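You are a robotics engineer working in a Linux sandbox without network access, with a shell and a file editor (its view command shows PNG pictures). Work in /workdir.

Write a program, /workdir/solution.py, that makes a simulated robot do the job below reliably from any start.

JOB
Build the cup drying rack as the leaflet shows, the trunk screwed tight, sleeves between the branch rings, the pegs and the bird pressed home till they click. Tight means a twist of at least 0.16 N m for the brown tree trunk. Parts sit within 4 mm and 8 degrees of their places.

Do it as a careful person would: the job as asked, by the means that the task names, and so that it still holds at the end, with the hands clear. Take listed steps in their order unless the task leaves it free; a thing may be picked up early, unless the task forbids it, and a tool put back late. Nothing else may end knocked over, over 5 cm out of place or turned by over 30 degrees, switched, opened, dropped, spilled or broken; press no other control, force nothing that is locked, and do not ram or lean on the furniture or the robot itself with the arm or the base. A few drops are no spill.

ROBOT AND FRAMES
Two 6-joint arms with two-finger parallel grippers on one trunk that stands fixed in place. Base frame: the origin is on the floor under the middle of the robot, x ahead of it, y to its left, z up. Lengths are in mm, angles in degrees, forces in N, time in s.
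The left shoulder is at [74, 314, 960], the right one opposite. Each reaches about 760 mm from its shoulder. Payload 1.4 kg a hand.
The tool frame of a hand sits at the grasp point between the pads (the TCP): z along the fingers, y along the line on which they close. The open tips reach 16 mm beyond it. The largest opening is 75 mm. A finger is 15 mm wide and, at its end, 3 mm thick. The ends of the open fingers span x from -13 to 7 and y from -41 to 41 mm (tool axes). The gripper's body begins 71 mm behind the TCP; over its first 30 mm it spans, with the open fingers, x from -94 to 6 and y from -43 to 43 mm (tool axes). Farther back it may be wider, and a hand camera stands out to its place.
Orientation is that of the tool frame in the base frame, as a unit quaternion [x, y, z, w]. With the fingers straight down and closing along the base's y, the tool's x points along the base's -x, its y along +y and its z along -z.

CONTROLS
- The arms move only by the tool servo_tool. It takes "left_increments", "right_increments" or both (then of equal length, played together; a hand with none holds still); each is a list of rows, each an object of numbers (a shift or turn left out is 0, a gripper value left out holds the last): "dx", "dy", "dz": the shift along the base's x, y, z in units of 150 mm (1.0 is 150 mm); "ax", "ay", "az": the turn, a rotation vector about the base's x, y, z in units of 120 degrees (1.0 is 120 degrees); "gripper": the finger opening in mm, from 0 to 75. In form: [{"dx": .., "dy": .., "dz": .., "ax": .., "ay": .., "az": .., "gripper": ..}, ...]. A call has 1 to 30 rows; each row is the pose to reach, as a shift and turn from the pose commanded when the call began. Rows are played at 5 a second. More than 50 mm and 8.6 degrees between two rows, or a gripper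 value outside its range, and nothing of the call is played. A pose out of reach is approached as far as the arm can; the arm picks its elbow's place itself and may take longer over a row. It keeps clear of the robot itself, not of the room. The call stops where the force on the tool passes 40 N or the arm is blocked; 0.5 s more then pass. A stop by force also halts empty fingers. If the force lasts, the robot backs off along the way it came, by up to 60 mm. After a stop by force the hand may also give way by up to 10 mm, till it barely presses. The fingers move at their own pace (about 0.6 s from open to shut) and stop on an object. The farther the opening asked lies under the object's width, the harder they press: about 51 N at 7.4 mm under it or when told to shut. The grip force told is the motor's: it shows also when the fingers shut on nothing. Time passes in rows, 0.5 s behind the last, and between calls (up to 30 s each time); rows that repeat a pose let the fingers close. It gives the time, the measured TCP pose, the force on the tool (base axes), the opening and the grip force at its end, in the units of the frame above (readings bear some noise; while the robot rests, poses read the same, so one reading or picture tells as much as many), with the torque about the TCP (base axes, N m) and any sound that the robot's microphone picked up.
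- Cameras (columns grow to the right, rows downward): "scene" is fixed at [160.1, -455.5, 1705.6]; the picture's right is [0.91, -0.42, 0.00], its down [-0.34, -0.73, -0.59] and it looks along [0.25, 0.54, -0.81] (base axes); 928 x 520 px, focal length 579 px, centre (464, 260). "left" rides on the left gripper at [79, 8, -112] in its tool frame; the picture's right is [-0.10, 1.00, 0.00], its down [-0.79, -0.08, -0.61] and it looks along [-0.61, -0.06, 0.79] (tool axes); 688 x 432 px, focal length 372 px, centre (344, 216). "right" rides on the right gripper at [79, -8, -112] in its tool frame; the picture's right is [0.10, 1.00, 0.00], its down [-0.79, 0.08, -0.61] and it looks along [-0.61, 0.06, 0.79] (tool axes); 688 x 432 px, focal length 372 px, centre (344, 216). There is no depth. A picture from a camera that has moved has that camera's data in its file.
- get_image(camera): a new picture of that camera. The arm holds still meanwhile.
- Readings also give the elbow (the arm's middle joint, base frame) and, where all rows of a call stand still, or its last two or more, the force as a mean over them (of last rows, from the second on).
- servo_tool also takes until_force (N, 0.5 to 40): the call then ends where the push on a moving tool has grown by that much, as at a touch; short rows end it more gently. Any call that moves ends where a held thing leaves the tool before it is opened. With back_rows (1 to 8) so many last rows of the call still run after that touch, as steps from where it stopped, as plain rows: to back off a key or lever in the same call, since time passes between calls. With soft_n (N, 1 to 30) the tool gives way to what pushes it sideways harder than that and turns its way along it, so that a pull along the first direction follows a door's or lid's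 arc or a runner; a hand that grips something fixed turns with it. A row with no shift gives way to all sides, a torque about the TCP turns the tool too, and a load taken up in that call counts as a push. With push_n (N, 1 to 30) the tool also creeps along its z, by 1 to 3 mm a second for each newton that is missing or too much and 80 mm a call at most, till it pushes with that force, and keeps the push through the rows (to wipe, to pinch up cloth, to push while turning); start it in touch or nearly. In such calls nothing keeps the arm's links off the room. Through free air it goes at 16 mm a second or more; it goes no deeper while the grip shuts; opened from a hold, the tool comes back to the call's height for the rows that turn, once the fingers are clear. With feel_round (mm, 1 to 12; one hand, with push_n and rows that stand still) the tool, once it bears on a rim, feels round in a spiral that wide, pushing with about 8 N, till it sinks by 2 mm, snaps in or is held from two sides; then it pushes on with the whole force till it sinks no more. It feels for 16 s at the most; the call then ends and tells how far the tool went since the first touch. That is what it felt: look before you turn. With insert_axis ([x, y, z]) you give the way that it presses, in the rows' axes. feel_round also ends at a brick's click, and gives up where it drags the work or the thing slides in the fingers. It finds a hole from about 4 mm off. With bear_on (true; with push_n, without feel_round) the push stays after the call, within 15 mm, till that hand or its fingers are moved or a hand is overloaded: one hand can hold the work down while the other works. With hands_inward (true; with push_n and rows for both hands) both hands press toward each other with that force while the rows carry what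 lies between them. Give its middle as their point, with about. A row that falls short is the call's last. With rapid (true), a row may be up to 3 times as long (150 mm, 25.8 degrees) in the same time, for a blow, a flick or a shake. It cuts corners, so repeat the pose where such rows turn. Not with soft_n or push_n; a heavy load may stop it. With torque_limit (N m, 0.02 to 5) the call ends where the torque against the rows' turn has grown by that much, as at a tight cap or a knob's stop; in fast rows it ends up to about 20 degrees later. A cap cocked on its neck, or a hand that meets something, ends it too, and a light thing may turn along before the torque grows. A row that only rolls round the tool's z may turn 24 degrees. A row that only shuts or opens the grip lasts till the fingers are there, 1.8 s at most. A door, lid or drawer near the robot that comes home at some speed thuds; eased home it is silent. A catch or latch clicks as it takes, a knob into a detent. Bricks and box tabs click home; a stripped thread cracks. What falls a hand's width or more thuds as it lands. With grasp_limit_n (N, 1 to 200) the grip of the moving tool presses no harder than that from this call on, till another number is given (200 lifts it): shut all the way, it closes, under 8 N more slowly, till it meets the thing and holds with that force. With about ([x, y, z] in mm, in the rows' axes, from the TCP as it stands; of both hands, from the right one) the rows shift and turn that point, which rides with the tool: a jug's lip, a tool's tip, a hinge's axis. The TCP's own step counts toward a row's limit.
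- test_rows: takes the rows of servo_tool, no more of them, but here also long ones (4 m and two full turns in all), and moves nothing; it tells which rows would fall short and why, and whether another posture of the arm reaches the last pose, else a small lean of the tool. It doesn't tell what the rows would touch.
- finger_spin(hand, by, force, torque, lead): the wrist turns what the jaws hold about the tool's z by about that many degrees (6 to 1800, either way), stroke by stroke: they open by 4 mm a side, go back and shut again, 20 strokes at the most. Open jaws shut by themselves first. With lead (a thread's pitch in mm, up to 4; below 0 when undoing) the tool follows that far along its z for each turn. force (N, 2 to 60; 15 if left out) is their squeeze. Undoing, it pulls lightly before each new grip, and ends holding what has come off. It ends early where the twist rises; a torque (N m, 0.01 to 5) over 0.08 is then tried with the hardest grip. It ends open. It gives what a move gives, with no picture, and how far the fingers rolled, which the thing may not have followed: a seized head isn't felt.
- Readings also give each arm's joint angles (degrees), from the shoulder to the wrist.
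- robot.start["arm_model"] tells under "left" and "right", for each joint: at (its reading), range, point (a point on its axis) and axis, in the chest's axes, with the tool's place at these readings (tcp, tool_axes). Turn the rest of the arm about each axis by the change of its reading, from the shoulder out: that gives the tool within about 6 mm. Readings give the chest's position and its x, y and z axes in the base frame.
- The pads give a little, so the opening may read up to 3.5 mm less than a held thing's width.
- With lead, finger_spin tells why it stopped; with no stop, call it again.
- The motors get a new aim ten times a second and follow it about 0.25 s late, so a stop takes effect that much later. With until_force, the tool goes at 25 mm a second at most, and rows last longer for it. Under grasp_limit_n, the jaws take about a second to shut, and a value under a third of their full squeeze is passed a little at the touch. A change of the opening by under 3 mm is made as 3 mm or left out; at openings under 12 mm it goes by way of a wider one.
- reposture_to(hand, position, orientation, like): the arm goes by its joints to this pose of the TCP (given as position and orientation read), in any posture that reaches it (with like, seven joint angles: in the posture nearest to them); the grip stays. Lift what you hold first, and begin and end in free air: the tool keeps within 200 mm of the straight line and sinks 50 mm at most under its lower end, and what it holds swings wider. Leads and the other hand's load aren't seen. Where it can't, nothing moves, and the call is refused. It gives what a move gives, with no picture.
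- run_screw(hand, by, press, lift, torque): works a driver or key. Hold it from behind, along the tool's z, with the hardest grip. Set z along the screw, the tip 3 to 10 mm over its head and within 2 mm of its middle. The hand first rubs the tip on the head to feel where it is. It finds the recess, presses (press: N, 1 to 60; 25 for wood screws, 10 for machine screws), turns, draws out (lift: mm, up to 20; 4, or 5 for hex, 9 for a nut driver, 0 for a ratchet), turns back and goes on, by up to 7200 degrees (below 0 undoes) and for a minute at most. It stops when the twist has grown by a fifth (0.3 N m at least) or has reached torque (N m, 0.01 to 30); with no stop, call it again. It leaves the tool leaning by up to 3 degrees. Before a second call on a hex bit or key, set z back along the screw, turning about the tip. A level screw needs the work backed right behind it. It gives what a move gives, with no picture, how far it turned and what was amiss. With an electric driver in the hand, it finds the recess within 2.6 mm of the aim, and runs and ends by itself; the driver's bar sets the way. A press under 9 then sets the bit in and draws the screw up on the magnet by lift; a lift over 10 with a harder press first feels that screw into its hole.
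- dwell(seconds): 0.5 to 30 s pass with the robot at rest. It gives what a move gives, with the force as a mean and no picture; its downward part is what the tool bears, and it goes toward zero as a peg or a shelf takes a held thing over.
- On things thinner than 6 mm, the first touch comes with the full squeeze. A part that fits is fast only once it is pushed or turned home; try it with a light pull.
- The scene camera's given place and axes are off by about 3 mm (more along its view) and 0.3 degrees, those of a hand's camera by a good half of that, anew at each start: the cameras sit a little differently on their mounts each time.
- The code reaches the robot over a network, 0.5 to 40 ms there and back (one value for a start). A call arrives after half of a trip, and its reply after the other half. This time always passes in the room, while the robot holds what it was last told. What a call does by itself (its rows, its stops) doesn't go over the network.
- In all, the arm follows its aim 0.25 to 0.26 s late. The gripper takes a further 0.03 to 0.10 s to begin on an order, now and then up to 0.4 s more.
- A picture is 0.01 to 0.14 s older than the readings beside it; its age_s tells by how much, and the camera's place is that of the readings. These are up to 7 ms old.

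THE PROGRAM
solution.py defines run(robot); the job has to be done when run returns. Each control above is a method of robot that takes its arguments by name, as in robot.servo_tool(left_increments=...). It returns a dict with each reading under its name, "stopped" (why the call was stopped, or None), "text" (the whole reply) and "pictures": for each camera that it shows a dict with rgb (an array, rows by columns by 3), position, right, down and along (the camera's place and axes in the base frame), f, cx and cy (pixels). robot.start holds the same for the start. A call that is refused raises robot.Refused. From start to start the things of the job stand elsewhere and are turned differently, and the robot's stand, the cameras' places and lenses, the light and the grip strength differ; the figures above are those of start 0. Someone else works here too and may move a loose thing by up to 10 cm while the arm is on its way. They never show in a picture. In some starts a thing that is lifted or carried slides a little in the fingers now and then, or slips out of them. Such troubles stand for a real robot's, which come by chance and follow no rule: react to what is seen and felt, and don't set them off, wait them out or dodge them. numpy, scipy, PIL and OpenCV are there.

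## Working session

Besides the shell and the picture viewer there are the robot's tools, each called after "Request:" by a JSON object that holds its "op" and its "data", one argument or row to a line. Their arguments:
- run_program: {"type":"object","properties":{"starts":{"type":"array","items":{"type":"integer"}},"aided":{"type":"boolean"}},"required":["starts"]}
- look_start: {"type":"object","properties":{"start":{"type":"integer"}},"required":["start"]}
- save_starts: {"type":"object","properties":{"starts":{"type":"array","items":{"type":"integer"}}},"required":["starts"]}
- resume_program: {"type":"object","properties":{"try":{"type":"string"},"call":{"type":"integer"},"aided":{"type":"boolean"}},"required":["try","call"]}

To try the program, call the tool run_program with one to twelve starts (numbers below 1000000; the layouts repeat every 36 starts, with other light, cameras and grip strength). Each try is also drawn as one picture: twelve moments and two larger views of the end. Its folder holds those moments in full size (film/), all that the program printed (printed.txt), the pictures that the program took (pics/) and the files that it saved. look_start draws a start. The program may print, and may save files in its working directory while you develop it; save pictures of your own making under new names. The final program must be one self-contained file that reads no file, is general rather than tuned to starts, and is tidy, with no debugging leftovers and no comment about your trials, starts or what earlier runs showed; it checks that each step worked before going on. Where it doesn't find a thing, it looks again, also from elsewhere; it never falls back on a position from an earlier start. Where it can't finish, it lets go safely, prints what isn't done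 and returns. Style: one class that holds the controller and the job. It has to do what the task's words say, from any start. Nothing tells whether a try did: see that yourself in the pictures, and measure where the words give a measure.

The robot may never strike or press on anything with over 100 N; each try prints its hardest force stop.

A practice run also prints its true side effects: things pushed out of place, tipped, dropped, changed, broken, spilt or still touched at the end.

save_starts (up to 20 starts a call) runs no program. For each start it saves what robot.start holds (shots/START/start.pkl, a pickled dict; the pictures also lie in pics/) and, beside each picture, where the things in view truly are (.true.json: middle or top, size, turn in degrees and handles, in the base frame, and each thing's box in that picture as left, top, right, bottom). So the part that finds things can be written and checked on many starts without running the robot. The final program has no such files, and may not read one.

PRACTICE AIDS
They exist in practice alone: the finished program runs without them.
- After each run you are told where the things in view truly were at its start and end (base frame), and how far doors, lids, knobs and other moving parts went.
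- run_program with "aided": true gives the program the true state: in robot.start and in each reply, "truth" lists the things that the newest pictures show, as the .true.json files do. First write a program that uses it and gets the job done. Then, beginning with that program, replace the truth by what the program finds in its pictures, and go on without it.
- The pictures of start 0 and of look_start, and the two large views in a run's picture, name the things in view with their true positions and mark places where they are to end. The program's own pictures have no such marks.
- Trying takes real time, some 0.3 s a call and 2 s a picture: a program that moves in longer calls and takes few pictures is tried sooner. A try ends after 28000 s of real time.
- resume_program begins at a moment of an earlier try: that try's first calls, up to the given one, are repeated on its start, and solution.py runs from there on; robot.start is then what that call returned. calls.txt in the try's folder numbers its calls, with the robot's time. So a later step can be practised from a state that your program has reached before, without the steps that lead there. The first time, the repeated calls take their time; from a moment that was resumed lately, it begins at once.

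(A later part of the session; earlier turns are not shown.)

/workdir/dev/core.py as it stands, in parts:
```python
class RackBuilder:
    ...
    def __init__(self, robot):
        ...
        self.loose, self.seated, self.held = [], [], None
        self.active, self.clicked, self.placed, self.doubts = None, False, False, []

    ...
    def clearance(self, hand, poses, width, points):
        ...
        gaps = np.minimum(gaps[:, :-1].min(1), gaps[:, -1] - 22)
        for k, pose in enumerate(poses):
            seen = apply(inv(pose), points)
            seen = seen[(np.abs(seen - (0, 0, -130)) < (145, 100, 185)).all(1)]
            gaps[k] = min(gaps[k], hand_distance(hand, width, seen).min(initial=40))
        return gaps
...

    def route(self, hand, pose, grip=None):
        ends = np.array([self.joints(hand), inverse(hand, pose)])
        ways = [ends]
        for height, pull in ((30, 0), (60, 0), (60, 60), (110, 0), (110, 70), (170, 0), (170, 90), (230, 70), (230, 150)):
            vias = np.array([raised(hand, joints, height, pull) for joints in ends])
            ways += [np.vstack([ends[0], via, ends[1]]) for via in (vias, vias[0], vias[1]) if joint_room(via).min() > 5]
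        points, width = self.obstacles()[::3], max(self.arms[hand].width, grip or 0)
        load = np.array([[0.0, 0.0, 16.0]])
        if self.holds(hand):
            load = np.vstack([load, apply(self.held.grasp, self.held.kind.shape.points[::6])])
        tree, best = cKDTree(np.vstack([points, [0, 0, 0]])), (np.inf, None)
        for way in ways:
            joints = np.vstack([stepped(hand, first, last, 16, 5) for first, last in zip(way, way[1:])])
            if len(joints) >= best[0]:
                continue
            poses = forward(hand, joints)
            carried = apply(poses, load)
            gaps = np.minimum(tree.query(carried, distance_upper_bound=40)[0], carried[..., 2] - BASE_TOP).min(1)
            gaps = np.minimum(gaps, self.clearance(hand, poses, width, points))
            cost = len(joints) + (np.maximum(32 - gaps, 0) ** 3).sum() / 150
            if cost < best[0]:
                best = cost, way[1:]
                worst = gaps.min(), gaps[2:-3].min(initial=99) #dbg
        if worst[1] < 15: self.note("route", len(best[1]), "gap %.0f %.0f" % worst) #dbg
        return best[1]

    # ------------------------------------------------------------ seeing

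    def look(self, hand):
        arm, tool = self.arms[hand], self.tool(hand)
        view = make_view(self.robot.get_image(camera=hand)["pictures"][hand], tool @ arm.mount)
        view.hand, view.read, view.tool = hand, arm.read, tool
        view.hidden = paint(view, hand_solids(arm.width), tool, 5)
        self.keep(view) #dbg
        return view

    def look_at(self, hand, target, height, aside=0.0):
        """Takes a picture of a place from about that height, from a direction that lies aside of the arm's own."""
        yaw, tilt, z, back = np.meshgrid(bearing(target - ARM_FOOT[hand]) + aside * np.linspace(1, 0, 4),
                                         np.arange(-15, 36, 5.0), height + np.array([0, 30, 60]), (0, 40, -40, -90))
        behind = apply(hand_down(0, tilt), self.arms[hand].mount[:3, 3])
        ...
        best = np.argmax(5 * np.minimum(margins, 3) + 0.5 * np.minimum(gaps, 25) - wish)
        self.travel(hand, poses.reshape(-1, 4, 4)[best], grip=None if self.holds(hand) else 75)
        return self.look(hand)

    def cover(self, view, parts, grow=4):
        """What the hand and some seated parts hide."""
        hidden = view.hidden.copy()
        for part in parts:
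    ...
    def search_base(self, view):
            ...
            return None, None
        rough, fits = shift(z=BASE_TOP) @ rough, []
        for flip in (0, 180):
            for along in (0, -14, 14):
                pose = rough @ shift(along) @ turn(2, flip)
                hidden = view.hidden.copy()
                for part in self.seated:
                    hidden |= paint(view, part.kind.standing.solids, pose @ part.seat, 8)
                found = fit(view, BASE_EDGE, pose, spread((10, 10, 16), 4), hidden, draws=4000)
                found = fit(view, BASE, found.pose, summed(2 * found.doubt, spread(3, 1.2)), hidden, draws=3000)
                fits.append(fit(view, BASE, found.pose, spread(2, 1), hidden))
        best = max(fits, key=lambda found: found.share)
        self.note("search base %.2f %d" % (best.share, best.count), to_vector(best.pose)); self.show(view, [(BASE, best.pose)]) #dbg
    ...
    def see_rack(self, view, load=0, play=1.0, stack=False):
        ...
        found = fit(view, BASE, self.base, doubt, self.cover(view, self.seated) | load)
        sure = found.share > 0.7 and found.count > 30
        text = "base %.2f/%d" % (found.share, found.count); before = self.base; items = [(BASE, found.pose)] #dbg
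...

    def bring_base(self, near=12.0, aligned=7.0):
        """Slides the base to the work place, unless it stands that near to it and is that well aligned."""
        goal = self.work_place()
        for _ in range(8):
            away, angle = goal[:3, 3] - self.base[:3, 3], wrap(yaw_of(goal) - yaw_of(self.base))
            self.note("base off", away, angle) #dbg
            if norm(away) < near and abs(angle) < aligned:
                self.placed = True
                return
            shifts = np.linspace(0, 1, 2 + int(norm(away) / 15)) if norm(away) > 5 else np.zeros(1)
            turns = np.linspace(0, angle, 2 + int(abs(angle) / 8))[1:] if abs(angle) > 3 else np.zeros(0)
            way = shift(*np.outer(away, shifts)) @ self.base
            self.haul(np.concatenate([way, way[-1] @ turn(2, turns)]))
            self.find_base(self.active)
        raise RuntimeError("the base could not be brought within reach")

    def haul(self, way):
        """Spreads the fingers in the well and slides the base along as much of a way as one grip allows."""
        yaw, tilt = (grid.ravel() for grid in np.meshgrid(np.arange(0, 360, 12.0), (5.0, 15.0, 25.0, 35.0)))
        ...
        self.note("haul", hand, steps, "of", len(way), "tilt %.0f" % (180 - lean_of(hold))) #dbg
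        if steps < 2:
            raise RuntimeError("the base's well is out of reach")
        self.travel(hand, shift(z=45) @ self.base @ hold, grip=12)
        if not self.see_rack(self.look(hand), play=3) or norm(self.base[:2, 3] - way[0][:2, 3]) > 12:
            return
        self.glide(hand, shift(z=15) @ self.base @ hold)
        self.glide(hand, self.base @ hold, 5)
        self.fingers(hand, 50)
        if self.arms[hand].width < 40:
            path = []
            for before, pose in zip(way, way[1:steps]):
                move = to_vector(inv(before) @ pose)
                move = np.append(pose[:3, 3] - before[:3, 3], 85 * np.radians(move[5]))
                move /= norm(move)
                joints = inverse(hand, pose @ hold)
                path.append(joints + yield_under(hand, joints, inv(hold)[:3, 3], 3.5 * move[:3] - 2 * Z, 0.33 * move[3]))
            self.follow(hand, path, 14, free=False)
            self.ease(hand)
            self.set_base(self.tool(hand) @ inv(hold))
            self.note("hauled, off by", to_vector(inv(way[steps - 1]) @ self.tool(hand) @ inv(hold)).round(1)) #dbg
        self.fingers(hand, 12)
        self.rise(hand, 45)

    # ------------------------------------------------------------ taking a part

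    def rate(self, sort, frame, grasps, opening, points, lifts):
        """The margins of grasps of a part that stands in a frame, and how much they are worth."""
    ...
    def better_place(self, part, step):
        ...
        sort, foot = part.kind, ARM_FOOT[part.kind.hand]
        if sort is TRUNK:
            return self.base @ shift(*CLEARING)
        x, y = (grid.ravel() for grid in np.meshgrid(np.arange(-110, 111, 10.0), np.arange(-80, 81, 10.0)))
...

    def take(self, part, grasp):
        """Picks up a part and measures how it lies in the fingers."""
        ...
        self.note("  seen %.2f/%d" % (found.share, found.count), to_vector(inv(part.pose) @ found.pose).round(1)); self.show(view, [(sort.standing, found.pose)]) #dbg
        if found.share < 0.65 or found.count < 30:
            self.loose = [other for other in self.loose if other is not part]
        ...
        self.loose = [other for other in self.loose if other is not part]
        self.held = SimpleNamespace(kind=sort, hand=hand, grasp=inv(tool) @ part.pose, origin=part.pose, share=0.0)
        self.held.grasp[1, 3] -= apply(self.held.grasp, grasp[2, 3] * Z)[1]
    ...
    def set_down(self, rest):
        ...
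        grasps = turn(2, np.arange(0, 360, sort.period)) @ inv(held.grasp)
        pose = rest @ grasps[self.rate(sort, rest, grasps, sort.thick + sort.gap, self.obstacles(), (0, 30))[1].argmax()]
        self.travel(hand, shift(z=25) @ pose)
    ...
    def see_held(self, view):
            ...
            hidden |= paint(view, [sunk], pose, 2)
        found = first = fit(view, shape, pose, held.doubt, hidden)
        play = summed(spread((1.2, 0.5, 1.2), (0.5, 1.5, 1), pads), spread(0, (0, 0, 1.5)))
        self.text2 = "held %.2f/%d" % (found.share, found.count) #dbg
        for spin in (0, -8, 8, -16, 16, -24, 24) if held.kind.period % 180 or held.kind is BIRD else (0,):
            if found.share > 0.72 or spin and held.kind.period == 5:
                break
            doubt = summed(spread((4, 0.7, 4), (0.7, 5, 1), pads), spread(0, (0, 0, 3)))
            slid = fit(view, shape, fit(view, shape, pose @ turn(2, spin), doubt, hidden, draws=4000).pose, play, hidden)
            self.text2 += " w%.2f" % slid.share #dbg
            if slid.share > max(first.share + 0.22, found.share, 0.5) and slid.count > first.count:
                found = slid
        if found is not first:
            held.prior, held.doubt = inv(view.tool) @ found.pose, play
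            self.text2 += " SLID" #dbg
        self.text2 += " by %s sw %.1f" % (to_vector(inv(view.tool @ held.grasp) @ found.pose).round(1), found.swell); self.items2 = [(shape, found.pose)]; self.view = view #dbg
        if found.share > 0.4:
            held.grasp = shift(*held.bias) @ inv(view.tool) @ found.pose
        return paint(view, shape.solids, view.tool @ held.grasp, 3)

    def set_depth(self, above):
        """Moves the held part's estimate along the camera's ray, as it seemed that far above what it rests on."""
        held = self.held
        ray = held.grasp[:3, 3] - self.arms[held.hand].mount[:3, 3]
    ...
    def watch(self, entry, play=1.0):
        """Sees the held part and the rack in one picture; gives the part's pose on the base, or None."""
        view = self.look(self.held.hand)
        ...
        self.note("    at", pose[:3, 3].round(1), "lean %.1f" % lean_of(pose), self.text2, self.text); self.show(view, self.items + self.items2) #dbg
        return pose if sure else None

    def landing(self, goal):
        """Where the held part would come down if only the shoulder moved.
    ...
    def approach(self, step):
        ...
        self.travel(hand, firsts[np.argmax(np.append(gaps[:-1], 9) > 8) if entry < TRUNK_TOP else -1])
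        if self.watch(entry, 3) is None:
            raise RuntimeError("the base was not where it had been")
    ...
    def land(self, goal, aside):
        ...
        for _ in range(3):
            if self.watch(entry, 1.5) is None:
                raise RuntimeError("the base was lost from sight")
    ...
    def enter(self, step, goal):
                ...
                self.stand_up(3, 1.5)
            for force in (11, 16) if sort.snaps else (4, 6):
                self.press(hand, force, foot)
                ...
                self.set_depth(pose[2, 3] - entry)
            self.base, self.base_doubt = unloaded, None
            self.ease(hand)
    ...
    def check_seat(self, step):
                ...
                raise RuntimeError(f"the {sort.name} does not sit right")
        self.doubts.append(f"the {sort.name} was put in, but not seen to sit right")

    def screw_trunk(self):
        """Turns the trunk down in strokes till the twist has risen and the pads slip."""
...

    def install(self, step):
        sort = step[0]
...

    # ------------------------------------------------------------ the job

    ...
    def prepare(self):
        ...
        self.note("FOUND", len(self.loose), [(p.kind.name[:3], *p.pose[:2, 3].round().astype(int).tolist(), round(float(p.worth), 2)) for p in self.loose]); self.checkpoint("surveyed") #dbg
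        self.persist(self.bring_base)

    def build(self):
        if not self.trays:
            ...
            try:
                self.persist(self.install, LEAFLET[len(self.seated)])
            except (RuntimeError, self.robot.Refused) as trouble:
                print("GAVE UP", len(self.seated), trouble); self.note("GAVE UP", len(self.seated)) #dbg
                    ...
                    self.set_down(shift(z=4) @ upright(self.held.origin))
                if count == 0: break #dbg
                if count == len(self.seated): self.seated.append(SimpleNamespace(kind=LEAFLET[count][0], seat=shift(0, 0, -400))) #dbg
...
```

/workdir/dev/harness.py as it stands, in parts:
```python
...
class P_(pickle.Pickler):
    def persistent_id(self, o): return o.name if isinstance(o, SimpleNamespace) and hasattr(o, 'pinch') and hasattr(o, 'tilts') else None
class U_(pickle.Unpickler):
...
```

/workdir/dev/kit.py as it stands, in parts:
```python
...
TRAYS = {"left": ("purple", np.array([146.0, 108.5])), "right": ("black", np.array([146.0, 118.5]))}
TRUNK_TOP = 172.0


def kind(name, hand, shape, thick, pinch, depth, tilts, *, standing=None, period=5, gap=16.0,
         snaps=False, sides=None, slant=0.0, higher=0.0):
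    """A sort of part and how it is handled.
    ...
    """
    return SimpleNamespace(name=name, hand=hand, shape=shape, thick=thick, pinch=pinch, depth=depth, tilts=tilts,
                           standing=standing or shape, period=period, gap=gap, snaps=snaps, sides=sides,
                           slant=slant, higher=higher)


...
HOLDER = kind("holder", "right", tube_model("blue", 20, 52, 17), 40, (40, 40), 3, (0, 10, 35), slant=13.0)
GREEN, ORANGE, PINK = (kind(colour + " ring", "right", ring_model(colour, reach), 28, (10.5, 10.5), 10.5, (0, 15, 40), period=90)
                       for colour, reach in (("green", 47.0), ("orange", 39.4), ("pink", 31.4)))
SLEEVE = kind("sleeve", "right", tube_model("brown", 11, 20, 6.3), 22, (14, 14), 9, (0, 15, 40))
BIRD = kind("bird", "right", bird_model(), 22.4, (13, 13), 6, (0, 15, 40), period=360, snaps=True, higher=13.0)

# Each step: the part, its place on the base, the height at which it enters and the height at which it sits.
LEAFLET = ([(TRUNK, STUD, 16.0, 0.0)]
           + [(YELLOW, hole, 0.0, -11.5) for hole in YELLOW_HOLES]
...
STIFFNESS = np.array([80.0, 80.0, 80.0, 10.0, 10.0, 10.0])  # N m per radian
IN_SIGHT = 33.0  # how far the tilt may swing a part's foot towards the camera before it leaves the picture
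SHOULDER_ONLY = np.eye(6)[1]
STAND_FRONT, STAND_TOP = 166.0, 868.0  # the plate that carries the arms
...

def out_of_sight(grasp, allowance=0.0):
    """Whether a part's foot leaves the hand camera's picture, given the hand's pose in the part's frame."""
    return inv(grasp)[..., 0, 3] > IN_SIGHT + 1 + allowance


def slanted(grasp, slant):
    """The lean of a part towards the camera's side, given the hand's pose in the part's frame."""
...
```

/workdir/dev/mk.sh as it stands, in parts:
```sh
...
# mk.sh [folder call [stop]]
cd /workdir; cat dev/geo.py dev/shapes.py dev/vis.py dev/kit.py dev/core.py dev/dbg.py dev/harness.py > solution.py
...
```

```bash
cd /workdir/dev; cp core.py core_039.py; cat > /tmp/p.py <<'E'
exec(open('ed.py').read())
e=Ed('shapes.py')
e.rep('''def hand_distance(hand, width, points):
    """Distance of points, given in the tool frame, from the fingers, the gripper, the wrist and the camera."""
    x, y, z = np.moveaxis(points, -1, 0)
''','''def hand_distance(hand, widths, points, roll=0.0):
    """Distance of points, given in the tool frame, from the fingers, the gripper, the wrist and the camera.

    The fingers count at one opening, or at all openings between two.
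    """
    x, y, z = np.moveaxis(points, -1, 0)
    narrow, wide = np.broadcast_to(widths, 2)
''')
e.rep("beyond(np.abs(y) - width / 2, inner, outer)","beyond(np.abs(y), narrow / 2 + inner, wide / 2 + outer)")
e.rep('''    return np.minimum(np.sqrt(np.minimum(np.minimum(finger, body), wrist)), np.minimum(rod, camera))''',
'''    motor = norm(points + TCP_OFFSET + apply(turn(2, -roll), 58 * X), axis=-1) - 38
    return np.min([np.sqrt(np.min([finger, body, wrist], axis=0)), rod, camera, motor], axis=0)''')
e.save()
e=Ed('kit.py')
e.rep('(TRUNK, STUD, 16.0, 0.0)','(TRUNK, STUD, 16.0, 6.0)')
e.rep('10.5, (0, 15, 40), period=90)','10.5, (0, 15, 45), period=90)')
e.rep('9, (0, 15, 40))','9, (0, 15, 45))')
e.rep('6, (0, 15, 40), period=360','6, (0, 15, 50), period=360')
e.save()
e=Ed('core.py')
e.rep('''        for k, pose in enumerate(poses):
            seen = apply(inv(pose), points)
            seen = seen[(np.abs(seen - (0, 0, -130)) < (145, 100, 185)).all(1)]
            gaps[k] = min(gaps[k], hand_distance(hand, width, seen).min(initial=40))''',
'''        for k, (pose, roll) in enumerate(zip(poses, inverse(hand, poses)[:, 5])):
            seen = apply(inv(pose), points)
            seen = seen[(np.abs(seen - (-12, 0, -130)) < (155, 125, 185)).all(1)]
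            gaps[k] = min(gaps[k], hand_distance(hand, width, seen, roll).min(initial=40))''')
e.span('    def route(self','    # ------------------------------------------------------------ seeing','''    def route(self, hand, pose, grip=None):
        """Joint angles to pass on the way to a pose: straight there, up and over, or else by a random detour."""
        ends = np.array([self.joints(hand), inverse(hand, pose)])
        ways = [ends]
        for height, pull in ((30, 0), (60, 0), (60, 60), (110, 0), (110, 70), (170, 0), (170, 90), (230, 70), (230, 150)):
            vias = np.array([raised(hand, joints, height, pull) for joints in ends])
            ways += [np.vstack([ends[0], via, ends[1]]) for via in (vias, vias[0], vias[1])]
        points, widths = self.obstacles()[::3], sorted((self.arms[hand].width, grip or self.arms[hand].width))
        load = np.array([[0.0, 0.0, 16.0]])
        if self.holds(hand):
            load = np.vstack([load, apply(self.held.grasp, self.held.kind.shape.points[::6])])
        tree, dice = cKDTree(np.vstack([points, [0, 0, 0]])), np.random.default_rng(0)
        least, best, gap = np.inf, None, 0.0
        for count in range(len(ways) + 150):
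            if count >= len(ways):
                if gap > 14 or gap > 8 and count > 70:
                    break
                lifted = [raised(hand, joints, dice.uniform(25, 70), 0) for joints in ends]
                middle = ends[0] + dice.uniform(0.2, 1) * (ends[1] - ends[0]) + dice.normal(size=6) * (16, 12, 12, 20, 12, 12)
                vias = [lifted[0], middle - (0, 8, 8, 0, 0, 0), lifted[1]]
                way = np.vstack([ends[0], *[via for via in vias if joint_room(via) > 5], ends[1]])
            else:
                way = ways[count]
            if joint_room(way[1:-1]).min(initial=9) < 5:
                continue
            joints = np.vstack([stepped(hand, first, last, 16, 5) for first, last in zip(way, way[1:])])
            if len(joints) >= least:
                continue
            poses = forward(hand, joints)
            carried = apply(poses, load)
            gaps = np.minimum(tree.query(carried, distance_upper_bound=40)[0], carried[..., 2] - BASE_TOP).min(1)
            gaps = np.minimum(gaps, self.clearance(hand, poses, widths, points))
            cost = len(joints) + ((np.maximum(32 - gaps, 0) ** 3).sum() + (np.maximum(9 - gaps, 0) ** 2).sum() * 1500) / 150
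            if cost < least:
                least, best, gap = cost, way[1:], gaps[1:-2].min(initial=40)
        if gap < 15: self.note("route", len(best), "gap %.0f" % gap, "tried", count) #dbg
        if gap < 1.5:
            raise RuntimeError(f"there is no clear way for the {hand} arm")
        return best

''')
e.rep('''        self.travel(hand, poses.reshape(-1, 4, 4)[best], grip=None if self.holds(hand) else 75)
        return self.look(hand)
''','''        self.travel(hand, poses.reshape(-1, 4, 4)[best], grip=None if self.holds(hand) else 75)
        view = self.look(hand)
        if self.holds(hand):
            view.hidden |= paint(view, self.held.kind.shape.solids, view.tool @ self.held.grasp, 6)
        return view
''')
e.span('        rough, fits = shift(z=BASE_TOP) @ rough, []','        best = max(fits','''        rough, fits = shift(z=BASE_TOP) @ rough, []
        poses = [rough @ shift(along) @ turn(2, flip) for flip in (0, 180) for along in (0, -14, 14)]
        for pose in poses + ([] if self.base is None else [self.base]):
            hidden = view.hidden.copy()
            for part in self.seated:
                hidden |= paint(view, part.kind.standing.solids, pose @ part.seat, 8)
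            found = fit(view, BASE_EDGE, pose, spread((10, 10, 16), 4), hidden, draws=4000)
            found = fit(view, BASE, found.pose, summed(2 * found.doubt, spread(3, 1.2)), hidden, draws=3000)
            fits.append(fit(view, BASE, found.pose, spread(2, 1), hidden))
''')
e.rep("sure = found.share > 0.7 and found.count > 30","sure = found.share > 0.7 and found.count > 30 or found.share > 0.88 and found.count > 17")
e.span('    def bring_base(','    def haul(','''    def bring_base(self, near=12.0, aligned=7.0):
        """Slides the base to the work place, unless it stands that near to it and is that well aligned."""
        goal, left = self.work_place(), []
        while len(left) < 3 or left[-1] < left[-3] - 10:
            away, angle = goal[:3, 3] - self.base[:3, 3], wrap(yaw_of(goal) - yaw_of(self.base))
            self.note("base off", away, angle) #dbg
            if norm(away) < near and abs(angle) < aligned:
                return
            left.append(norm(away) + abs(angle))
            shifts = np.linspace(0, 1, 2 + int(norm(away) / 15)) if norm(away) > 5 else np.zeros(1)
            turns = np.linspace(0, angle, 2 + int(abs(angle) / 8))[1:] if abs(angle) > 3 else np.zeros(0)
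            way = shift(*np.outer(away, shifts)) @ self.base
            if not self.haul(np.concatenate([way, way[-1] @ turn(2, turns)])):
                return
            self.find_base(self.active)

''')
e.rep('''        """Spreads the fingers in the well and slides the base along as much of a way as one grip allows."""''',
'''        """Spreads the fingers in the well and slides the base along as much of a way as one grip allows, if any."""''')
e.rep('''        if steps < 2:
            raise RuntimeError("the base's well is out of reach")
''','''        if steps < 2:
            return False
''')
e.span('''        if not self.see_rack(self.look(hand), play=3) or norm''','    # ------------------------------------------------------------ taking','''        if not self.see_rack(self.look(hand), play=3) or norm(self.base[:2, 3] - way[0][:2, 3]) > 12:
            return True
        path = []
        for before, pose in zip(way, way[1:steps]):
            move = np.append(pose[:3, 3] - before[:3, 3], 85 * np.radians(to_vector(inv(before) @ pose)[5]))
            move, joints = move / norm(move), inverse(hand, pose @ hold)
            path.append(joints + yield_under(hand, joints, inv(hold)[:3, 3], 3.5 * move[:3] - 2 * Z, 0.33 * move[3]))
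        self.glide(hand, shift(z=15) @ self.base @ hold)
        self.glide(hand, self.base @ hold, 5)
        try:
            self.fingers(hand, 50)
            if self.arms[hand].width < 40:
                self.follow(hand, path, 14, free=False)
                self.ease(hand)
                self.set_base(self.tool(hand) @ inv(hold))
                self.note("hauled, off by", to_vector(inv(way[steps - 1]) @ self.tool(hand) @ inv(hold)).round(1)) #dbg
        finally:
            self.fingers(hand, 12)
        self.rise(hand, 45)
        return True

''')
e.span('    def rate(self','    def take(self','''    def rate(self, sort, frame, grasps, widths, points, lifts):
        """The margins of grasps of a part that stands in a frame, and how much they are worth."""
        margins = self.margin(sort.hand, frame @ grasps, widths, points, lifts, max(lifts))
        strain = np.abs(inverse(sort.hand, frame @ grasps)[..., 4:]).sum(-1)
        return np.array([margins, np.minimum(margins, 4) + 0.15 * np.minimum(margins, 10) - 0.006 * strain])

    def rate_stand(self, sort, frame, grasps, but=None):
        """Rates grasps of a loose part, for taking it up or standing it down."""
        return self.rate(sort, frame, grasps, (sort.thick - 8, sort.thick + sort.gap), self.obstacles(but), (0, 20, 45))

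    def rate_seat(self, step, grasps):
        """Rates grasps of a part over its place, for the way in and for letting go."""
        sort, place, entry, seat = step
        low = max(seat, entry - 30)
        frame, points = self.base @ shift(*place, low), self.obstacles()
        rating = self.rate(sort, frame, grasps, (sort.thick + 2, sort.thick + 9), points, (0, 15, entry + 25 - low))
        if sort.slant:
            leaning = shift(z=entry - low) @ slanted(grasps, sort.slant) @ grasps
            rating = np.minimum(rating, self.rate(sort, frame, leaning, sort.thick, points, (0, 15)))
        return rating

    def plan_grasp(self, part, step):
        """The hand's pose on a part, in the part's frame, that suits both where it stands and where it goes."""
        sort = part.kind
        here, there = np.full((2, 2) + sort.fits.shape[1:], -50.0)
        grasps, fits = sort.grasps[0], sort.fits[0]
        here[:, fits] = self.rate_stand(sort, part.pose, grasps[fits], part)
        there[:, fits] = self.rate_seat(step, grasps[fits])
        there = best_spin(sort, there)
        blind = out_of_sight(grasps)
        if sort is TRUNK:
            there[0, blind] = -1.0
        there[1] += sort.merit[0] - 1.5 * blind
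        best = np.unravel_index((here[1] + there[1]).argmax(), fits.shape)
        return SimpleNamespace(part=part, grasp=grasps[best], worth=here[1][best] + there[1][best],
                               margin=min(here[0][best], there[0][best]), there=there)

    def better_place(self, part):
        """A place in the open from which a part is easy to take."""
        sort, foot = part.kind, ARM_FOOT[part.kind.hand]
        if sort is TRUNK:
            return self.base @ shift(*CLEARING)
        x, y = (grid.ravel() for grid in np.meshgrid(np.arange(-110, 111, 10.0), np.arange(-80, 81, 10.0)))
        spots = apply(self.trays[sort.hand], np.column_stack([x, y, np.full(len(x), TRAY_FLOOR)]))
        free = cKDTree(self.obstacles(part)[:, :2]).query(spots[:, :2])[0]
        return shift(*spots[np.argmax(np.minimum(free, 60) - 0.1 * np.abs(norm((spots - foot)[:, :2], axis=1) - 400))])

    def plan_detour(self, plan):
        """How to take a part and stand it elsewhere, so that it can be taken anew as its place needs."""
        part, sort, rest = plan.part, plan.part.kind, self.better_place(plan.part)
        here = np.full((2,) + sort.fits.shape, -50.0)
        here[:, sort.fits] = self.rate_stand(sort, part.pose, sort.grasps[sort.fits], part)
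        midway, detours = self.rate_stand(sort, rest, sort.grasps, part), []
        for spin in range(0, sort.period, 15):
            turned = np.roll(midway, -spin // 5, axis=-1)
            down = best_spin(sort, turned)
            first = np.unravel_index((here[1] + down[1] + sort.merit).argmax(), sort.fits.shape)
            second = (turned[1, 0] + plan.there[1]).argmax()
            margins = here[0][first], down[0][first], turned[0, 0].flat[second], plan.there[0].flat[second]
            worth = here[1][first] + down[1][first] + sort.merit[first] + turned[1, 0].flat[second] + plan.there[1].flat[second]
            detours.append(SimpleNamespace(grasp=sort.grasps[first], rest=rest @ turn(2, spin), worth=worth, margin=min(margins)))
        return max(detours, key=lambda detour: detour.worth)

    def fetch(self, step):
        """Takes a part for a step. One that can't be held as its place needs is first stood somewhere better."""
        sort = step[0]
        if not any(part.kind is sort for part in self.loose):
            self.search(sort, self.trays[sort.hand][:3, 3])
        parts = [part for part in self.loose if part.kind is sort]
        in_the_way = [part for part in parts if self.floor_under(part.pose[:3, 3]) == BASE_TOP]
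        if not parts:
            raise RuntimeError(f"no {sort.name} was found")
        plan = max((self.plan_grasp(part, step) for part in in_the_way or parts), key=lambda plan: plan.worth)
        self.note("plan", sort.name, plan.part.pose[:3, 3].round(), "worth %.1f margin %.1f" % (plan.worth, plan.margin)) #dbg
        for _ in range(2):
            if plan.margin >= 2 or sort.standing is not sort.shape or in_the_way and self.seated:
                break
            detour = self.plan_detour(plan)
            self.note("detour margin %.1f" % detour.margin, to_vector(detour.rest)[[0, 1, 5]].round()) #dbg
            if detour.margin < plan.margin + 0.5:
                break
            self.take(plan.part, detour.grasp)
            plan = self.plan_grasp(self.set_down(detour.rest), step)
            self.note("plan worth %.1f margin %.1f" % (plan.worth, plan.margin)) #dbg
        self.take(plan.part, plan.grasp)

''')
e.rep("if found.share < 0.65 or found.count < 30:","if found.share < 0.6 or found.count < 30:")
e.rep("origin=part.pose, share=0.0)","origin=part.pose, share=1.0)")
e.rep("self.rate(sort, rest, grasps, sort.thick + sort.gap, self.obstacles(), (0, 30))[1].argmax()","self.rate_stand(sort, rest, grasps)[1].argmax()")
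e.span('''        found = first = fit(view, shape, pose, held.doubt, hidden)''','''        self.text2 += " by %s sw''','''        found = first = fit(view, shape, pose, held.doubt, hidden)
        self.text2 = "held %.2f/%d" % (found.share, found.count) #dbg
        play = summed(spread((1.2, 0.5, 1.2), (0.5, 1.5, 1), pads), spread(0, (0, 0, 1.5)))
        if first.share < max(0.7, held.share - 0.11):
            doubt = summed(spread((4, 0.7, 4), (0.7, 5, 1), pads), spread(0, (0, 0, 3)))
            slides = [shift(z=z) for z in (0, -7, 7, -14, 14)] + [pads @ turn(1, angle) @ held.prior for angle in (-12, 12, -24, 24)]
            if held.kind.period in (90, 360):
                slides += [turn(2, spin) for spin in (-8, 8, -16, 16, -24, 24)]
            for slide in slides:
                slid = fit(view, shape, fit(view, shape, pose @ slide, doubt, hidden, draws=2500).pose, play, hidden)
                gain = min(0.22, max(0.1, (1 - first.share) / 2))
                if slid.share > max(first.share + gain, found.share, 0.5) and slid.count > first.count:
                    found = slid
                if found.share > 0.92:
                    break
            self.text2 += " w%.2f" % found.share #dbg
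            held.share = found.share
        held.share = max(held.share * (held.share < 1), found.share)
        if found is not first:
            held.prior, held.doubt = inv(view.tool) @ found.pose, play
            self.text2 += " SLID" #dbg
''')
e.rep('''        """Sees the held part and the rack in one picture; gives the part's pose on the base, or None."""''',
'''        """Sees the held part and the rack in one picture; gives the part's pose on the base and whether that is sure."""''')
e.rep("        return pose if sure else None\n\n    def landing","        return pose, sure\n\n    def landing")
e.rep("if self.watch(entry, 3) is None:","if not self.watch(entry, 3)[1]:")
e.rep("if self.watch(entry, 1.5) is None:","if not self.watch(entry, 1.5)[1]:")
e.span('''            for force in (11, 16) if sort.snaps''','''            self.base, self.base_doubt = unloaded, None''','''            for force in (11, 18) if sort.snaps else (4, 6):
                self.press(hand, force, foot)
                pose, sure = self.watch(entry, 3)
                if self.clicked or sure and not entry - 5.5 < pose[2, 3] < entry - 2:
                    break
            if self.clicked or pose[2, 3] < entry - 5.5 and norm(pose[:2, 3] - place) < 5:
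                self.note("  IN", sort.name, "attempt", attempt, "bias", (turn(2, yaw_of(self.base) - yaw_of(self.tool(hand)))[:3, :3] @ (pose[:3, 3] - (*place, entry))).round(1), sure) #dbg
                return
            self.note("  MISS", sort.name, attempt, sure) #dbg
            if sure:
                self.set_depth(pose[2, 3] - entry)
''')
e.rep('''        self.doubts.append(f"the {sort.name} was put in, but not seen to sit right")
''','''        if not faulty and not sort.snaps:
            self.seated.pop()
            self.search(sort, self.base[:3, 3])
            if not self.missing(sort):
                raise RuntimeError(f"the {sort.name} came to stand elsewhere")
            self.seated.append(part)
        self.doubts.append(f"the {sort.name} was put in, but not seen to sit right")
''')
e.span('    def screw_trunk(self','    def install(self','''    def holds_round_trunk(self):
        """The hand's poses on the trunk for the longest safe stroke, in the order of tightening."""
        tilt, yaw = np.meshgrid((25.0, 30.0, 35.0, 40.0), np.arange(170, -100, -6.0), indexing="ij")
        holds = shift(z=125) @ hand_down(yaw, tilt)
        margins = self.margin(TRUNK.hand, shift(*apply(self.base, (*STUD, 3))) @ holds, 45, self.obstacles(self.seated[0]))
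        worst = np.lib.stride_tricks.sliding_window_view(margins, 20, axis=1).min(-1)
        row, first = np.unravel_index(np.argmax(np.minimum(worst, 14) - tilt[:, :1] / 5), worst.shape)
        self.note("screw", tilt[row, 0], yaw[row, first], worst[row, first]) #dbg
        return holds[row, first:first + 20]

    def see_trunk(self):
        """Measures where the trunk stands and how far it still is from its seat."""
        trunk, view = self.seated[0], self.look(TRUNK.hand)
        sure = self.see_rack(view, play=4)
        for play in (2, 7):
            found = fit(view, TRUNK.shape, self.base @ trunk.seat, spread((play, play, 1), (0.3, 0.3, 0)), draws=3000)
            if found.share > 0.6:
                break
        if found.share < 0.5:
            raise RuntimeError("the trunk was not seen on its stud")
        pose = inv(self.base) @ found.pose
        trunk.seat = shift(*STUD, np.clip(pose[2, 3], 0, 7))
        if norm(pose[:2, 3] - STUD) > 2.5:
            self.base, self.base_doubt = self.base @ shift(*(pose[:2, 3] - STUD)), None
        self.note("  trunk %.2f" % found.share, pose[:3, 3].round(1), "yaw %.1f" % yaw_of(self.base), self.text); self.show(view, self.items + [(TRUNK.shape, found.pose)]) if pose[2, 3] < 3 else 0 #dbg
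        return pose[2, 3]

    def screw_trunk(self):
        """Turns the trunk down in strokes till the twist has risen above what tightness asks."""
        hand, trunk, every = TRUNK.hand, self.seated[0], self.holds_round_trunk()

        def axis():
            return shift(*(self.base @ trunk.seat)[:3, 3])

        def stroke(holds, sink=0.0, **options):
            self.follow(hand, inverse(hand, shift(z=-sink) @ axis() @ holds), 25, **options)
            return self.reply[hand + "_moment"][2]

        def safe_holds():
            holds = every[self.margin(hand, axis() @ every, 45, self.obstacles(trunk)) > 3]
            if len(holds) < 6:
                raise RuntimeError("there is no room to turn the trunk")
            return holds

        holds = safe_holds()
        self.travel(hand, axis() @ holds[len(holds) // 2] @ shift(z=-60), grip=45)
        self.see_trunk()
        self.glide(hand, axis() @ holds[len(holds) // 2])
        try:
            stroke(holds[len(holds) // 2::-1])
            idle = np.mean([stroke(some) for some in np.array_split(holds, 3)])
            for _ in range(45):
                stroke(holds[::-1], grip=45, wait=3)
                height, holds = self.see_trunk(), safe_holds()
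                self.glide(hand, axis() @ holds[0])
                self.fingers(hand, 0)
                for some in np.array_split(holds[1:], 3 if height < 3 else 1):
                    twist = stroke(some, 2.0 if height < 3 else 1.2, free=False) - idle
                    self.note("    twist %.2f w %.1f" % (twist, self.arms[hand].width), "idle %.2f" % idle, self.reply[hand + "_ft_force"]) #dbg
                    self.firm += twist > TIGHT + 0.04 and height < 3
                    if self.firm >= 2:
                        trunk.seat = shift(*STUD, 0)
                        return
            raise RuntimeError("the trunk did not come tight")
        finally:
            self.ease(hand)
            self.fingers(hand, 45)
            self.glide(hand, self.tool(hand) @ shift(z=-45))
            self.rise(hand, 30)

''')
e.span('''        if sort is TRUNK:
            self.persist(self.screw_trunk)''','    # ------------------------------------------------------------ the job','''        self.rise(sort.hand, 85 if sort is TRUNK else 32 if step[2] < TRUNK_TOP else 45)
        self.check_seat(step)

''')
e.rep("self.active, self.clicked, self.placed, self.doubts = None, False, False, []","self.active, self.clicked, self.placed, self.firm, self.doubts = None, False, False, 0, []")
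e.rep('''        self.persist(self.bring_base)
''','''        self.persist(self.bring_base)
        self.placed = True
''')
e.rep('''                self.persist(self.install, LEAFLET[len(self.seated)])
''','''                if len(self.seated) == 1 and self.firm < 2:
                    self.persist(self.screw_trunk)
                    self.persist(self.find_base, TRUNK.hand)
                    self.persist(self.bring_base, 25, 12)
                    continue
                self.persist(self.install, LEAFLET[len(self.seated)])
''')
e.rep('''                if count == 0: break #dbg''','''                if count == 0 or self.firm < 2: break #dbg''')
e.save()
e=Ed('kit.py')
e.rep('''    return SimpleNamespace(name=name, hand=hand, shape=shape, thick=thick, pinch=pinch, depth=depth, tilts=tilts,
                           standing=standing or shape, period=period, gap=gap, snaps=snaps, sides=sides,
                           slant=slant, higher=higher)
''','''    least, best, most = tilts
    extra, tilt, yaw = np.meshgrid(np.unique([0.0, higher]), np.arange(least, most + 1, 5.0), np.arange(0, 360, 5.0),
                                   indexing="ij")
    height = np.clip(IN_SIGHT / np.sin(np.radians(tilt + 0.1)), *pinch) + extra
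    grasps = shift(z=height) @ hand_down(yaw, tilt) @ shift(z=-depth)
    fits, merit = np.isin(yaw, sides), -0.05 * np.abs(tilt - best) - 0.25 * extra
    if not sides:
        limbs = shape.points[norm(shape.points[:, :2], axis=1) > thick / 2 + 4.5]
        room = hand_distance(hand, (thick, thick + gap), apply(inv(grasps), limbs)).min(-1, initial=9)
        fits, merit = room > 0.5, merit + 0.4 * np.minimum(room, 4)
    return SimpleNamespace(name=name, hand=hand, shape=shape, standing=standing or shape, thick=thick, gap=gap,
                           period=period, snaps=snaps, slant=slant, grasps=grasps, fits=fits, merit=merit)
''')
e.rep('''IN_SIGHT = 33.0  # how far the tilt may swing a part's foot towards the camera before it leaves the picture\n''','')
e.rep('''TRUNK_TOP = 172.0
''','''TRUNK_TOP = 172.0
TIGHT = 0.16  # N m
IN_SIGHT = 33.0  # how far the tilt may swing a part's foot towards the camera before it leaves the picture
''')
e.rep("snaps=False, sides=None,","snaps=False, sides=(),")
e.rep('''def slanted(''','''def best_spin(sort, rating):
    """For each yaw of the hand on a part, the best rating among the yaws that the part's symmetry makes alike."""
    spins = rating.reshape(rating.shape[:-1] + (-1, sort.period // 5))
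    return np.broadcast_to(spins.max(-2, keepdims=True), spins.shape).reshape(rating.shape).copy()


def slanted(''')
e.rep('''def out_of_sight(grasp, allowance=0.0):''','''def out_of_sight(grasp):''')
e.rep("IN_SIGHT + 1 + allowance","IN_SIGHT + 1")
e.save()
E
python3 /tmp/p.py && sed -i "s/hasattr(o, 'pinch') and hasattr(o, 'tilts')/hasattr(o, 'thick') and hasattr(o, 'merit')/" harness.py && time ./mk.sh && python3 - <<'E'
exec(open('/workdir/dev/S.py').read())
for k in ALLK.values(): print(k.name,k.fits.shape,k.fits.sum(-1).tolist())
E
```

```text
trunk (1, 9, 72) [[72, 72, 72, 72, 72, 72, 72, 72, 72]]
yellow peg (1, 8, 72) [[72, 72, 72, 72, 72, 72, 72, 72]]
teal peg (1, 8, 72) [[72, 72, 72, 72, 72, 72, 72, 72]]
hoop (1, 6, 72) [[2, 2, 2, 2, 2, 2]]
holder (1, 8, 72) [[72, 72, 72, 72, 72, 72, 72, 72]]
green ring (1, 10, 72) [[16, 19, 20, 24, 24, 25, 25, 23, 20, 19]]
sleeve (1, 10, 72) [[72, 72, 72, 72, 72, 72, 72, 72, 72, 72]]
orange ring (1, 10, 72) [[12, 16, 17, 20, 23, 23, 20, 17, 4, 0]]
pink ring (1, 10, 72) [[0, 4, 12, 19, 19, 17, 12, 0, 0, 0]]
bird (2, 11, 72) [[33, 31, 29, 29, 28, 27, 26, 28, 30, 31, 32], [38, 39, 39, 40, 41, 40, 40, 40, 38, 37, 37]]
real	0m1.135s
user	0m1.107s
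sys	0m0.094s
```

```bash
cd /workdir; cat > dev/g3.py <<'E'
exec(open('/workdir/dev/S.py').read())
import re
RackBuilder.note=lambda *a:None
D={}
for F in sorted(glob.glob('/workdir/runs/03[6-9]_start*')):
    m=re.search(r'(\d+) CHECKPOINT surveyed',open(F+'/log.txt').read())
    if not m: continue
    F=os.path.basename(F); B=state(F,int(m[1])); g=B.work_place(); D[int(F.split('start')[1])%36]=round(norm((apply(g,(*STUD,0))-ARM_FOOT['right'])[:2]))
print(D)
for L in (0,15,25):
  out=[]
  for tilt in (20,25,30,35,40,45):
    d=np.arange(450,640,1.); P=shift(60+d,-300,BASE_TOP+172+L+10.5)@hand_down(0,tilt)@shift(z=-10.5); ok=joint_room(inverse('right',P))>5; out.append((tilt,int(d[ok].max())))
  print(L,out)
E
python3 dev/g3.py; python3 dev/lay.py | cut -c1-75 | awk 'NR==4||NR==16||NR==18||NR==23||NR==33||NR==15||NR==20||NR==29'; grep -A14 "take pink" runs/039_start45/log.txt | cut -c1-170
```

```text
{11: 510, 14: 547, 16: 367, 19: 555, 2: 395, 4: 445, 5: 509, 7: 511, 6: 500, 8: 478, 9: 549, 12: 529, 13: 505, 21: 530, 26: 476, 28: 554}
0 [(20, 519), (25, 543), (30, 568), (35, 592), (40, 617), (45, 639)]
15 [(20, 511), (25, 535), (30, 560), (35, 585), (40, 610), (45, 634)]
25 [(20, 505), (25, 530), (30, 555), (35, 580), (40, 605), (45, 630)]
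3 base 520,72/-149 | hoops 4 [456. 350.] -90.0 | holder 407,-132/89 | bird 
14 base 459,124/105 | hoops 4 [406. 400.] -90.0 | holder 367,-96/89 | bird 
15 base 417,123/84 | hoops 4 [388. 406.] -90.0 | holder 366,-95/90 | bird -
17 base 532,14/82 | hoops 4 [454. 330.] -99.0 | holder 411,-207/91 | bird -
19 base 520,53/-2 | hoops 2 [460. 414.] -97.0 | holder 425,-135/88 | bird -
22 base 515,90/167 | hoops 4 [456. 350.] -90.0 | holder 401,-111/92 | bird 
28 base 403,115/-75 | hoops 4 [401. 414.] -93.0 | holder 366,-95/90 | bird 
32 base 475,97/168 | hoops 4 [406. 400.] -90.0 | holder 345,-79/90 | bird -
1217 take pink ring [ 429. -220.  748.] tilt 35 z 19 [ 14.  25. 135. -15.   5.   8.]
1219   seen 0.96/281 [-4.  -0.5 -1.7  0.   0.7 -1. ]
1222   grip 26.5 off [-6.8  1.4 -6.4 -0.4 -0.6  0.1] moved [ 0.8 -1.7  3.3]
1225   lifted held 0.35/86 w0.57 w0.61 w0.88 SLID by [-1.6  2.2  4.6  7.8 -0.8  9.7] sw -0.3
1225   enter margin 7.4 [ 54.  36.  69.  34. -12. -20.]
1227     at [ 17.1  36.3 194.7] lean 0.9 held 0.84/179 by [ 0.6 -0.6 -0.1 -0.2 -0.6 -0.1] sw -0.4 base 0.00/0 tru 1.00/34 gre 0.00/0 sle 0.00/0 ora 0.95/76 sle 0.56/45 by
1231     at [ 13.8  36.3 176.5] lean 0.8 held 0.84/184 by [ 0.  -0.2 -0.1 -0.2 -0.1  0.2] sw -0.3 base 0.00/0 tru 1.00/21 gre 0.62/10 sle 0.00/0 ora 0.92/191 sle 0.68/79 
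1231       lined up in 0 [ 0.5  0.1 -0.2] from 0.5 []
1232       dropped [ 14.1  36.3 169.3]
1235     at [ 13.9  36.4 155.7] lean 3.0 held 0.72/157 by [-0.2  0.3  0.   0.4  0.4 -0.1] sw -0.5 base 0.00/0 tru 0.00/0 gre 0.57/83 sle 1.00/16 ora 0.95/240 sle 0.76/62 
1235   IN pink ring attempt 0 bias [ -0.1  -0.4 -16.3]
1237     lowered to [ 15.3  36.2 150.4] want 150.0 [5.8, 6.4, 1.4]
1241   CHECK pink ring 0.80/242 [-0.3  0.3  0.4] lean 0.2 yaw 0.2 click False base 0.00/0 tru 0.00/0 gre 0.00/0 sle 0.00/0 ora 0.96/133 sle 0.91/20 by [ 2.   0.1  0.3  0.
1241 CHECKPOINT step 19 t=2808
1241 plan bird [ 294. -188.  749.] worth -2.7 margin -2.5
```

```bash
cd /workdir/dev; cat > /tmp/p.py <<'E'
exec(open('ed.py').read())
e=Ed('kit.py')
e.rep("slant=0.0, higher=0.0):","slant=0.0, higher=0.0, shun=0.0):")
e.rep("@ shift(z=-depth)","@ shift(-shun * ramp(tilt, 20, 35), 0, -depth)")
e.rep("(0, 15, 45), period=90)","(0, 15, 40), period=90, shun=3)")
e.save()
E
python3 /tmp/p.py && ./mk.sh && cat > g3.py <<'E'
exec(open('/workdir/dev/S.py').read())
import re
for k in (GREEN,ORANGE,PINK): print(k.name,k.fits.sum(-1).tolist(),k.merit.max(-1).round(1))
RackBuilder.note=lambda *a:None
for F in sorted(glob.glob('/workdir/runs/03[6-9]_start*')):
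    m=re.search(r'(\d+) CHECKPOINT surveyed',open(F+'/log.txt').read())
    if not m: continue
    F=os.path.basename(F); B=state(F,int(m[1]))
    lay=int(F.split('start')[1])%36
    if len(B.loose)<20 or lay in globals().setdefault('done',set()): continue
    done.add(lay); B.base=B.work_place(); out=[]; t0=time.time()
    for step in LEAFLET:
        s=step[0]; plan=max((B.plan_grasp(p,step) for p in B.loose if p.kind is s),key=lambda p:p.worth)
        txt='%s%.0f/%.1f'%(s.name[0],180-lean_of(plan.grasp),plan.margin); part=plan.part
        if plan.margin<2 and s.standing is s.shape:
            d=B.plan_detour(plan); txt+='>%.1f'%d.margin
        out.append(txt); B.loose=[p for p in B.loose if p is not part]; B.seated.append(SimpleNamespace(kind=s,seat=shift(*step[1],step[3])))
    print(lay,' '.join(out),'%.0fs'%(time.time()-t0))
E
python3 g3.py
```

```text
green ring [[16, 19, 20, 24, 24, 20, 16, 19, 21]] [[0.3 0.7 1.2 1.6 1.4 0.9 0.4 0.1 0.1]]
orange ring [[12, 16, 17, 20, 23, 16, 15, 14, 20]] [[ 0.1  0.6  1.   1.4  1.3  0.9  0.3 -0.1 -0.1]]
pink ring [[0, 4, 12, 19, 19, 19, 15, 12, 4]] [[-0.8 -0.1  0.9  1.5  1.4  0.9  0.5  0.  -0.7]]
11 t35/-1.0>3.7 y25/16.5 y25/10.7 y25/9.5 y25/12.2 t25/10.3 t25/11.7 t25/10.2 t25/9.9 h5/9.8 h10/4.1 h10/4.1 h10/4.1 h15/11.4 g25/7.1 s25/6.4 o25/8.5 s25/6.4 p25/5.9 b25/2.2 17s
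14 t30/-1.0>-1.0 y25/10.8 y25/13.0 y25/9.5 y30/12.2 t20/12.4 t20/13.6 t20/13.9 t20/8.6 h5/13.0 h10/4.1 h10/4.1 h10/4.1 h25/12.6 g40/9.2 s30/4.8 o40/9.2 s30/4.8 p30/4.7 b45/2.3 19s
16 t15/10.7 y25/11.1 y25/10.7 y30/9.5 y30/11.2 t25/12.4 t20/13.9 t20/13.9 t20/13.9 h10/5.3 h10/4.1 h10/4.1 h10/4.1 h10/14.0 g15/9.2 s15/6.5 o15/9.2 s15/6.5 p15/6.4 b10/0.0>0.0 21s
19 t35/-1.0>-1.0 y25/10.7 y25/14.9 y25/9.5 y25/9.9 t30/12.1 t30/11.4 t35/14.7 t35/11.5 h5/9.9 h10/4.1 h10/4.1 h10/4.1 h25/8.8 g40/9.2 s35/6.4 o40/9.2 s35/6.4 p35/6.4 b40/0.0>2.7 16s
2 t20/-1.0>10.9 y25/10.6 y25/13.6 y30/9.5 y30/12.2 t30/11.1 t20/8.6 t25/13.7 t30/13.8 h10/5.3 h10/4.1 h10/4.1 h10/4.1 h10/16.0 g15/8.6 s15/6.4 o15/8.6 s15/6.4 p15/6.4 b40/2.7 18s
4 t10/8.5 y25/10.1 y25/14.0 y25/9.5 y25/9.8 t20/13.3 t20/13.9 t20/13.9 t20/14.2 h5/10.0 h10/4.1 h10/4.1 h10/4.1 h10/14.2 g20/9.2 s15/5.7 o20/9.2 s15/5.7 p15/5.9 b15/2.4 22s
5 t15/4.2 y25/10.4 y25/11.0 y25/9.5 y25/8.4 t20/16.7 t20/13.9 t20/13.9 t20/14.4 h5/13.0 h10/4.1 h10/4.1 h10/4.1 h15/9.8 g25/8.6 s25/6.4 o25/8.6 s25/6.4 p25/5.9 b25/2.2 22s
7 t20/-1.0>-1.0 y25/16.1 y25/12.3 y25/9.5 y25/8.7 t20/14.5 t20/13.9 t20/13.9 t20/14.4 h5/13.3 h10/4.1 h10/4.1 h10/4.1 h15/10.7 g25/7.8 s25/6.4 o25/7.8 s25/1.9>2.3 p25/5.9 b45/-1.1>2.8 24s
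6 t15/6.6 y25/10.5 y25/12.3 y25/9.5 y25/8.9 t20/16.2 t20/13.9 t20/13.9 t20/14.4 h5/12.8 h10/4.1 h10/4.1 h10/4.1 h10/8.8 g25/9.2 s25/6.4 o25/9.2 s25/6.4 p20/4.2 b45/2.9 21s
8 t20/-1.0>9.1 y25/11.4 y25/9.7 y30/9.5 y30/12.2 t20/13.4 t20/13.9 t20/13.9 t20/14.3 h5/11.6 h10/4.1 h10/4.1 h10/4.1 h10/11.7 g20/6.9 s20/6.3 o20/6.9 s20/6.3 p20/6.0 b25/2.3 21s
9 t30/-1.0>-1.0 y25/10.2 y25/10.1 y25/9.5 y30/12.2 t20/17.6 t20/14.0 t20/13.9 t20/14.4 h5/11.7 h10/4.1 h10/4.1 h10/4.1 h25/12.6 g40/9.2 s30/4.6 o40/9.2 s30/4.6 p30/4.5 b45/-2.5>2.7 22s
12 t35/-1.0>-1.0 y25/10.2 y25/10.1 y25/9.5 y25/9.7 t25/11.2 t25/13.7 t25/13.7 t30/13.8 h5/11.9 h10/4.1 h10/4.1 h10/4.1 h20/12.2 g30/9.2 s30/6.4 o30/9.2 s30/6.4 p30/6.0 b40/2.7 19s
13 t30/-1.0>5.8 y20/12.1 y25/10.2 y25/9.5 y25/9.7 t30/10.7 t30/9.7 t30/9.5 t35/13.9 h5/8.8 h10/4.1 h10/4.1 h10/4.1 h15/12.8 g25/9.1 s25/6.4 o25/9.1 s25/6.4 p25/5.9 b30/2.8 15s
21 t30/-1.0>-1.0 y25/10.2 y25/11.0 y25/9.5 y30/12.2 t25/10.6 t25/10.7 t30/13.8 t30/13.8 h5/11.4 h10/4.1 h10/4.1 h10/4.1 h20/11.7 g30/9.2 s30/6.4 o30/9.2 s30/6.4 p30/6.0 b30/0.9>2.8 20s
26 t15/9.6 y25/10.3 y25/10.7 y25/9.5 y25/8.8 t20/14.6 t20/13.9 t20/13.9 t20/14.4 h5/10.3 h10/4.1 h10/4.1 h10/4.1 h10/12.2 g20/7.4 s20/6.4 o20/7.4 s20/6.4 p20/6.0 b15/1.9>2.5 23s
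28 t30/-1.0>-1.0 y25/14.6 y25/9.8 y25/9.5 y30/11.6 t20/10.6 t20/13.0 t20/13.8 t25/12.9 h5/13.7 h10/4.1 h10/4.1 h10/4.1 h25/11.8 g40/9.2 s35/6.4 o35/9.2 s35/6.4 p35/6.4 b45/2.9 19s
```

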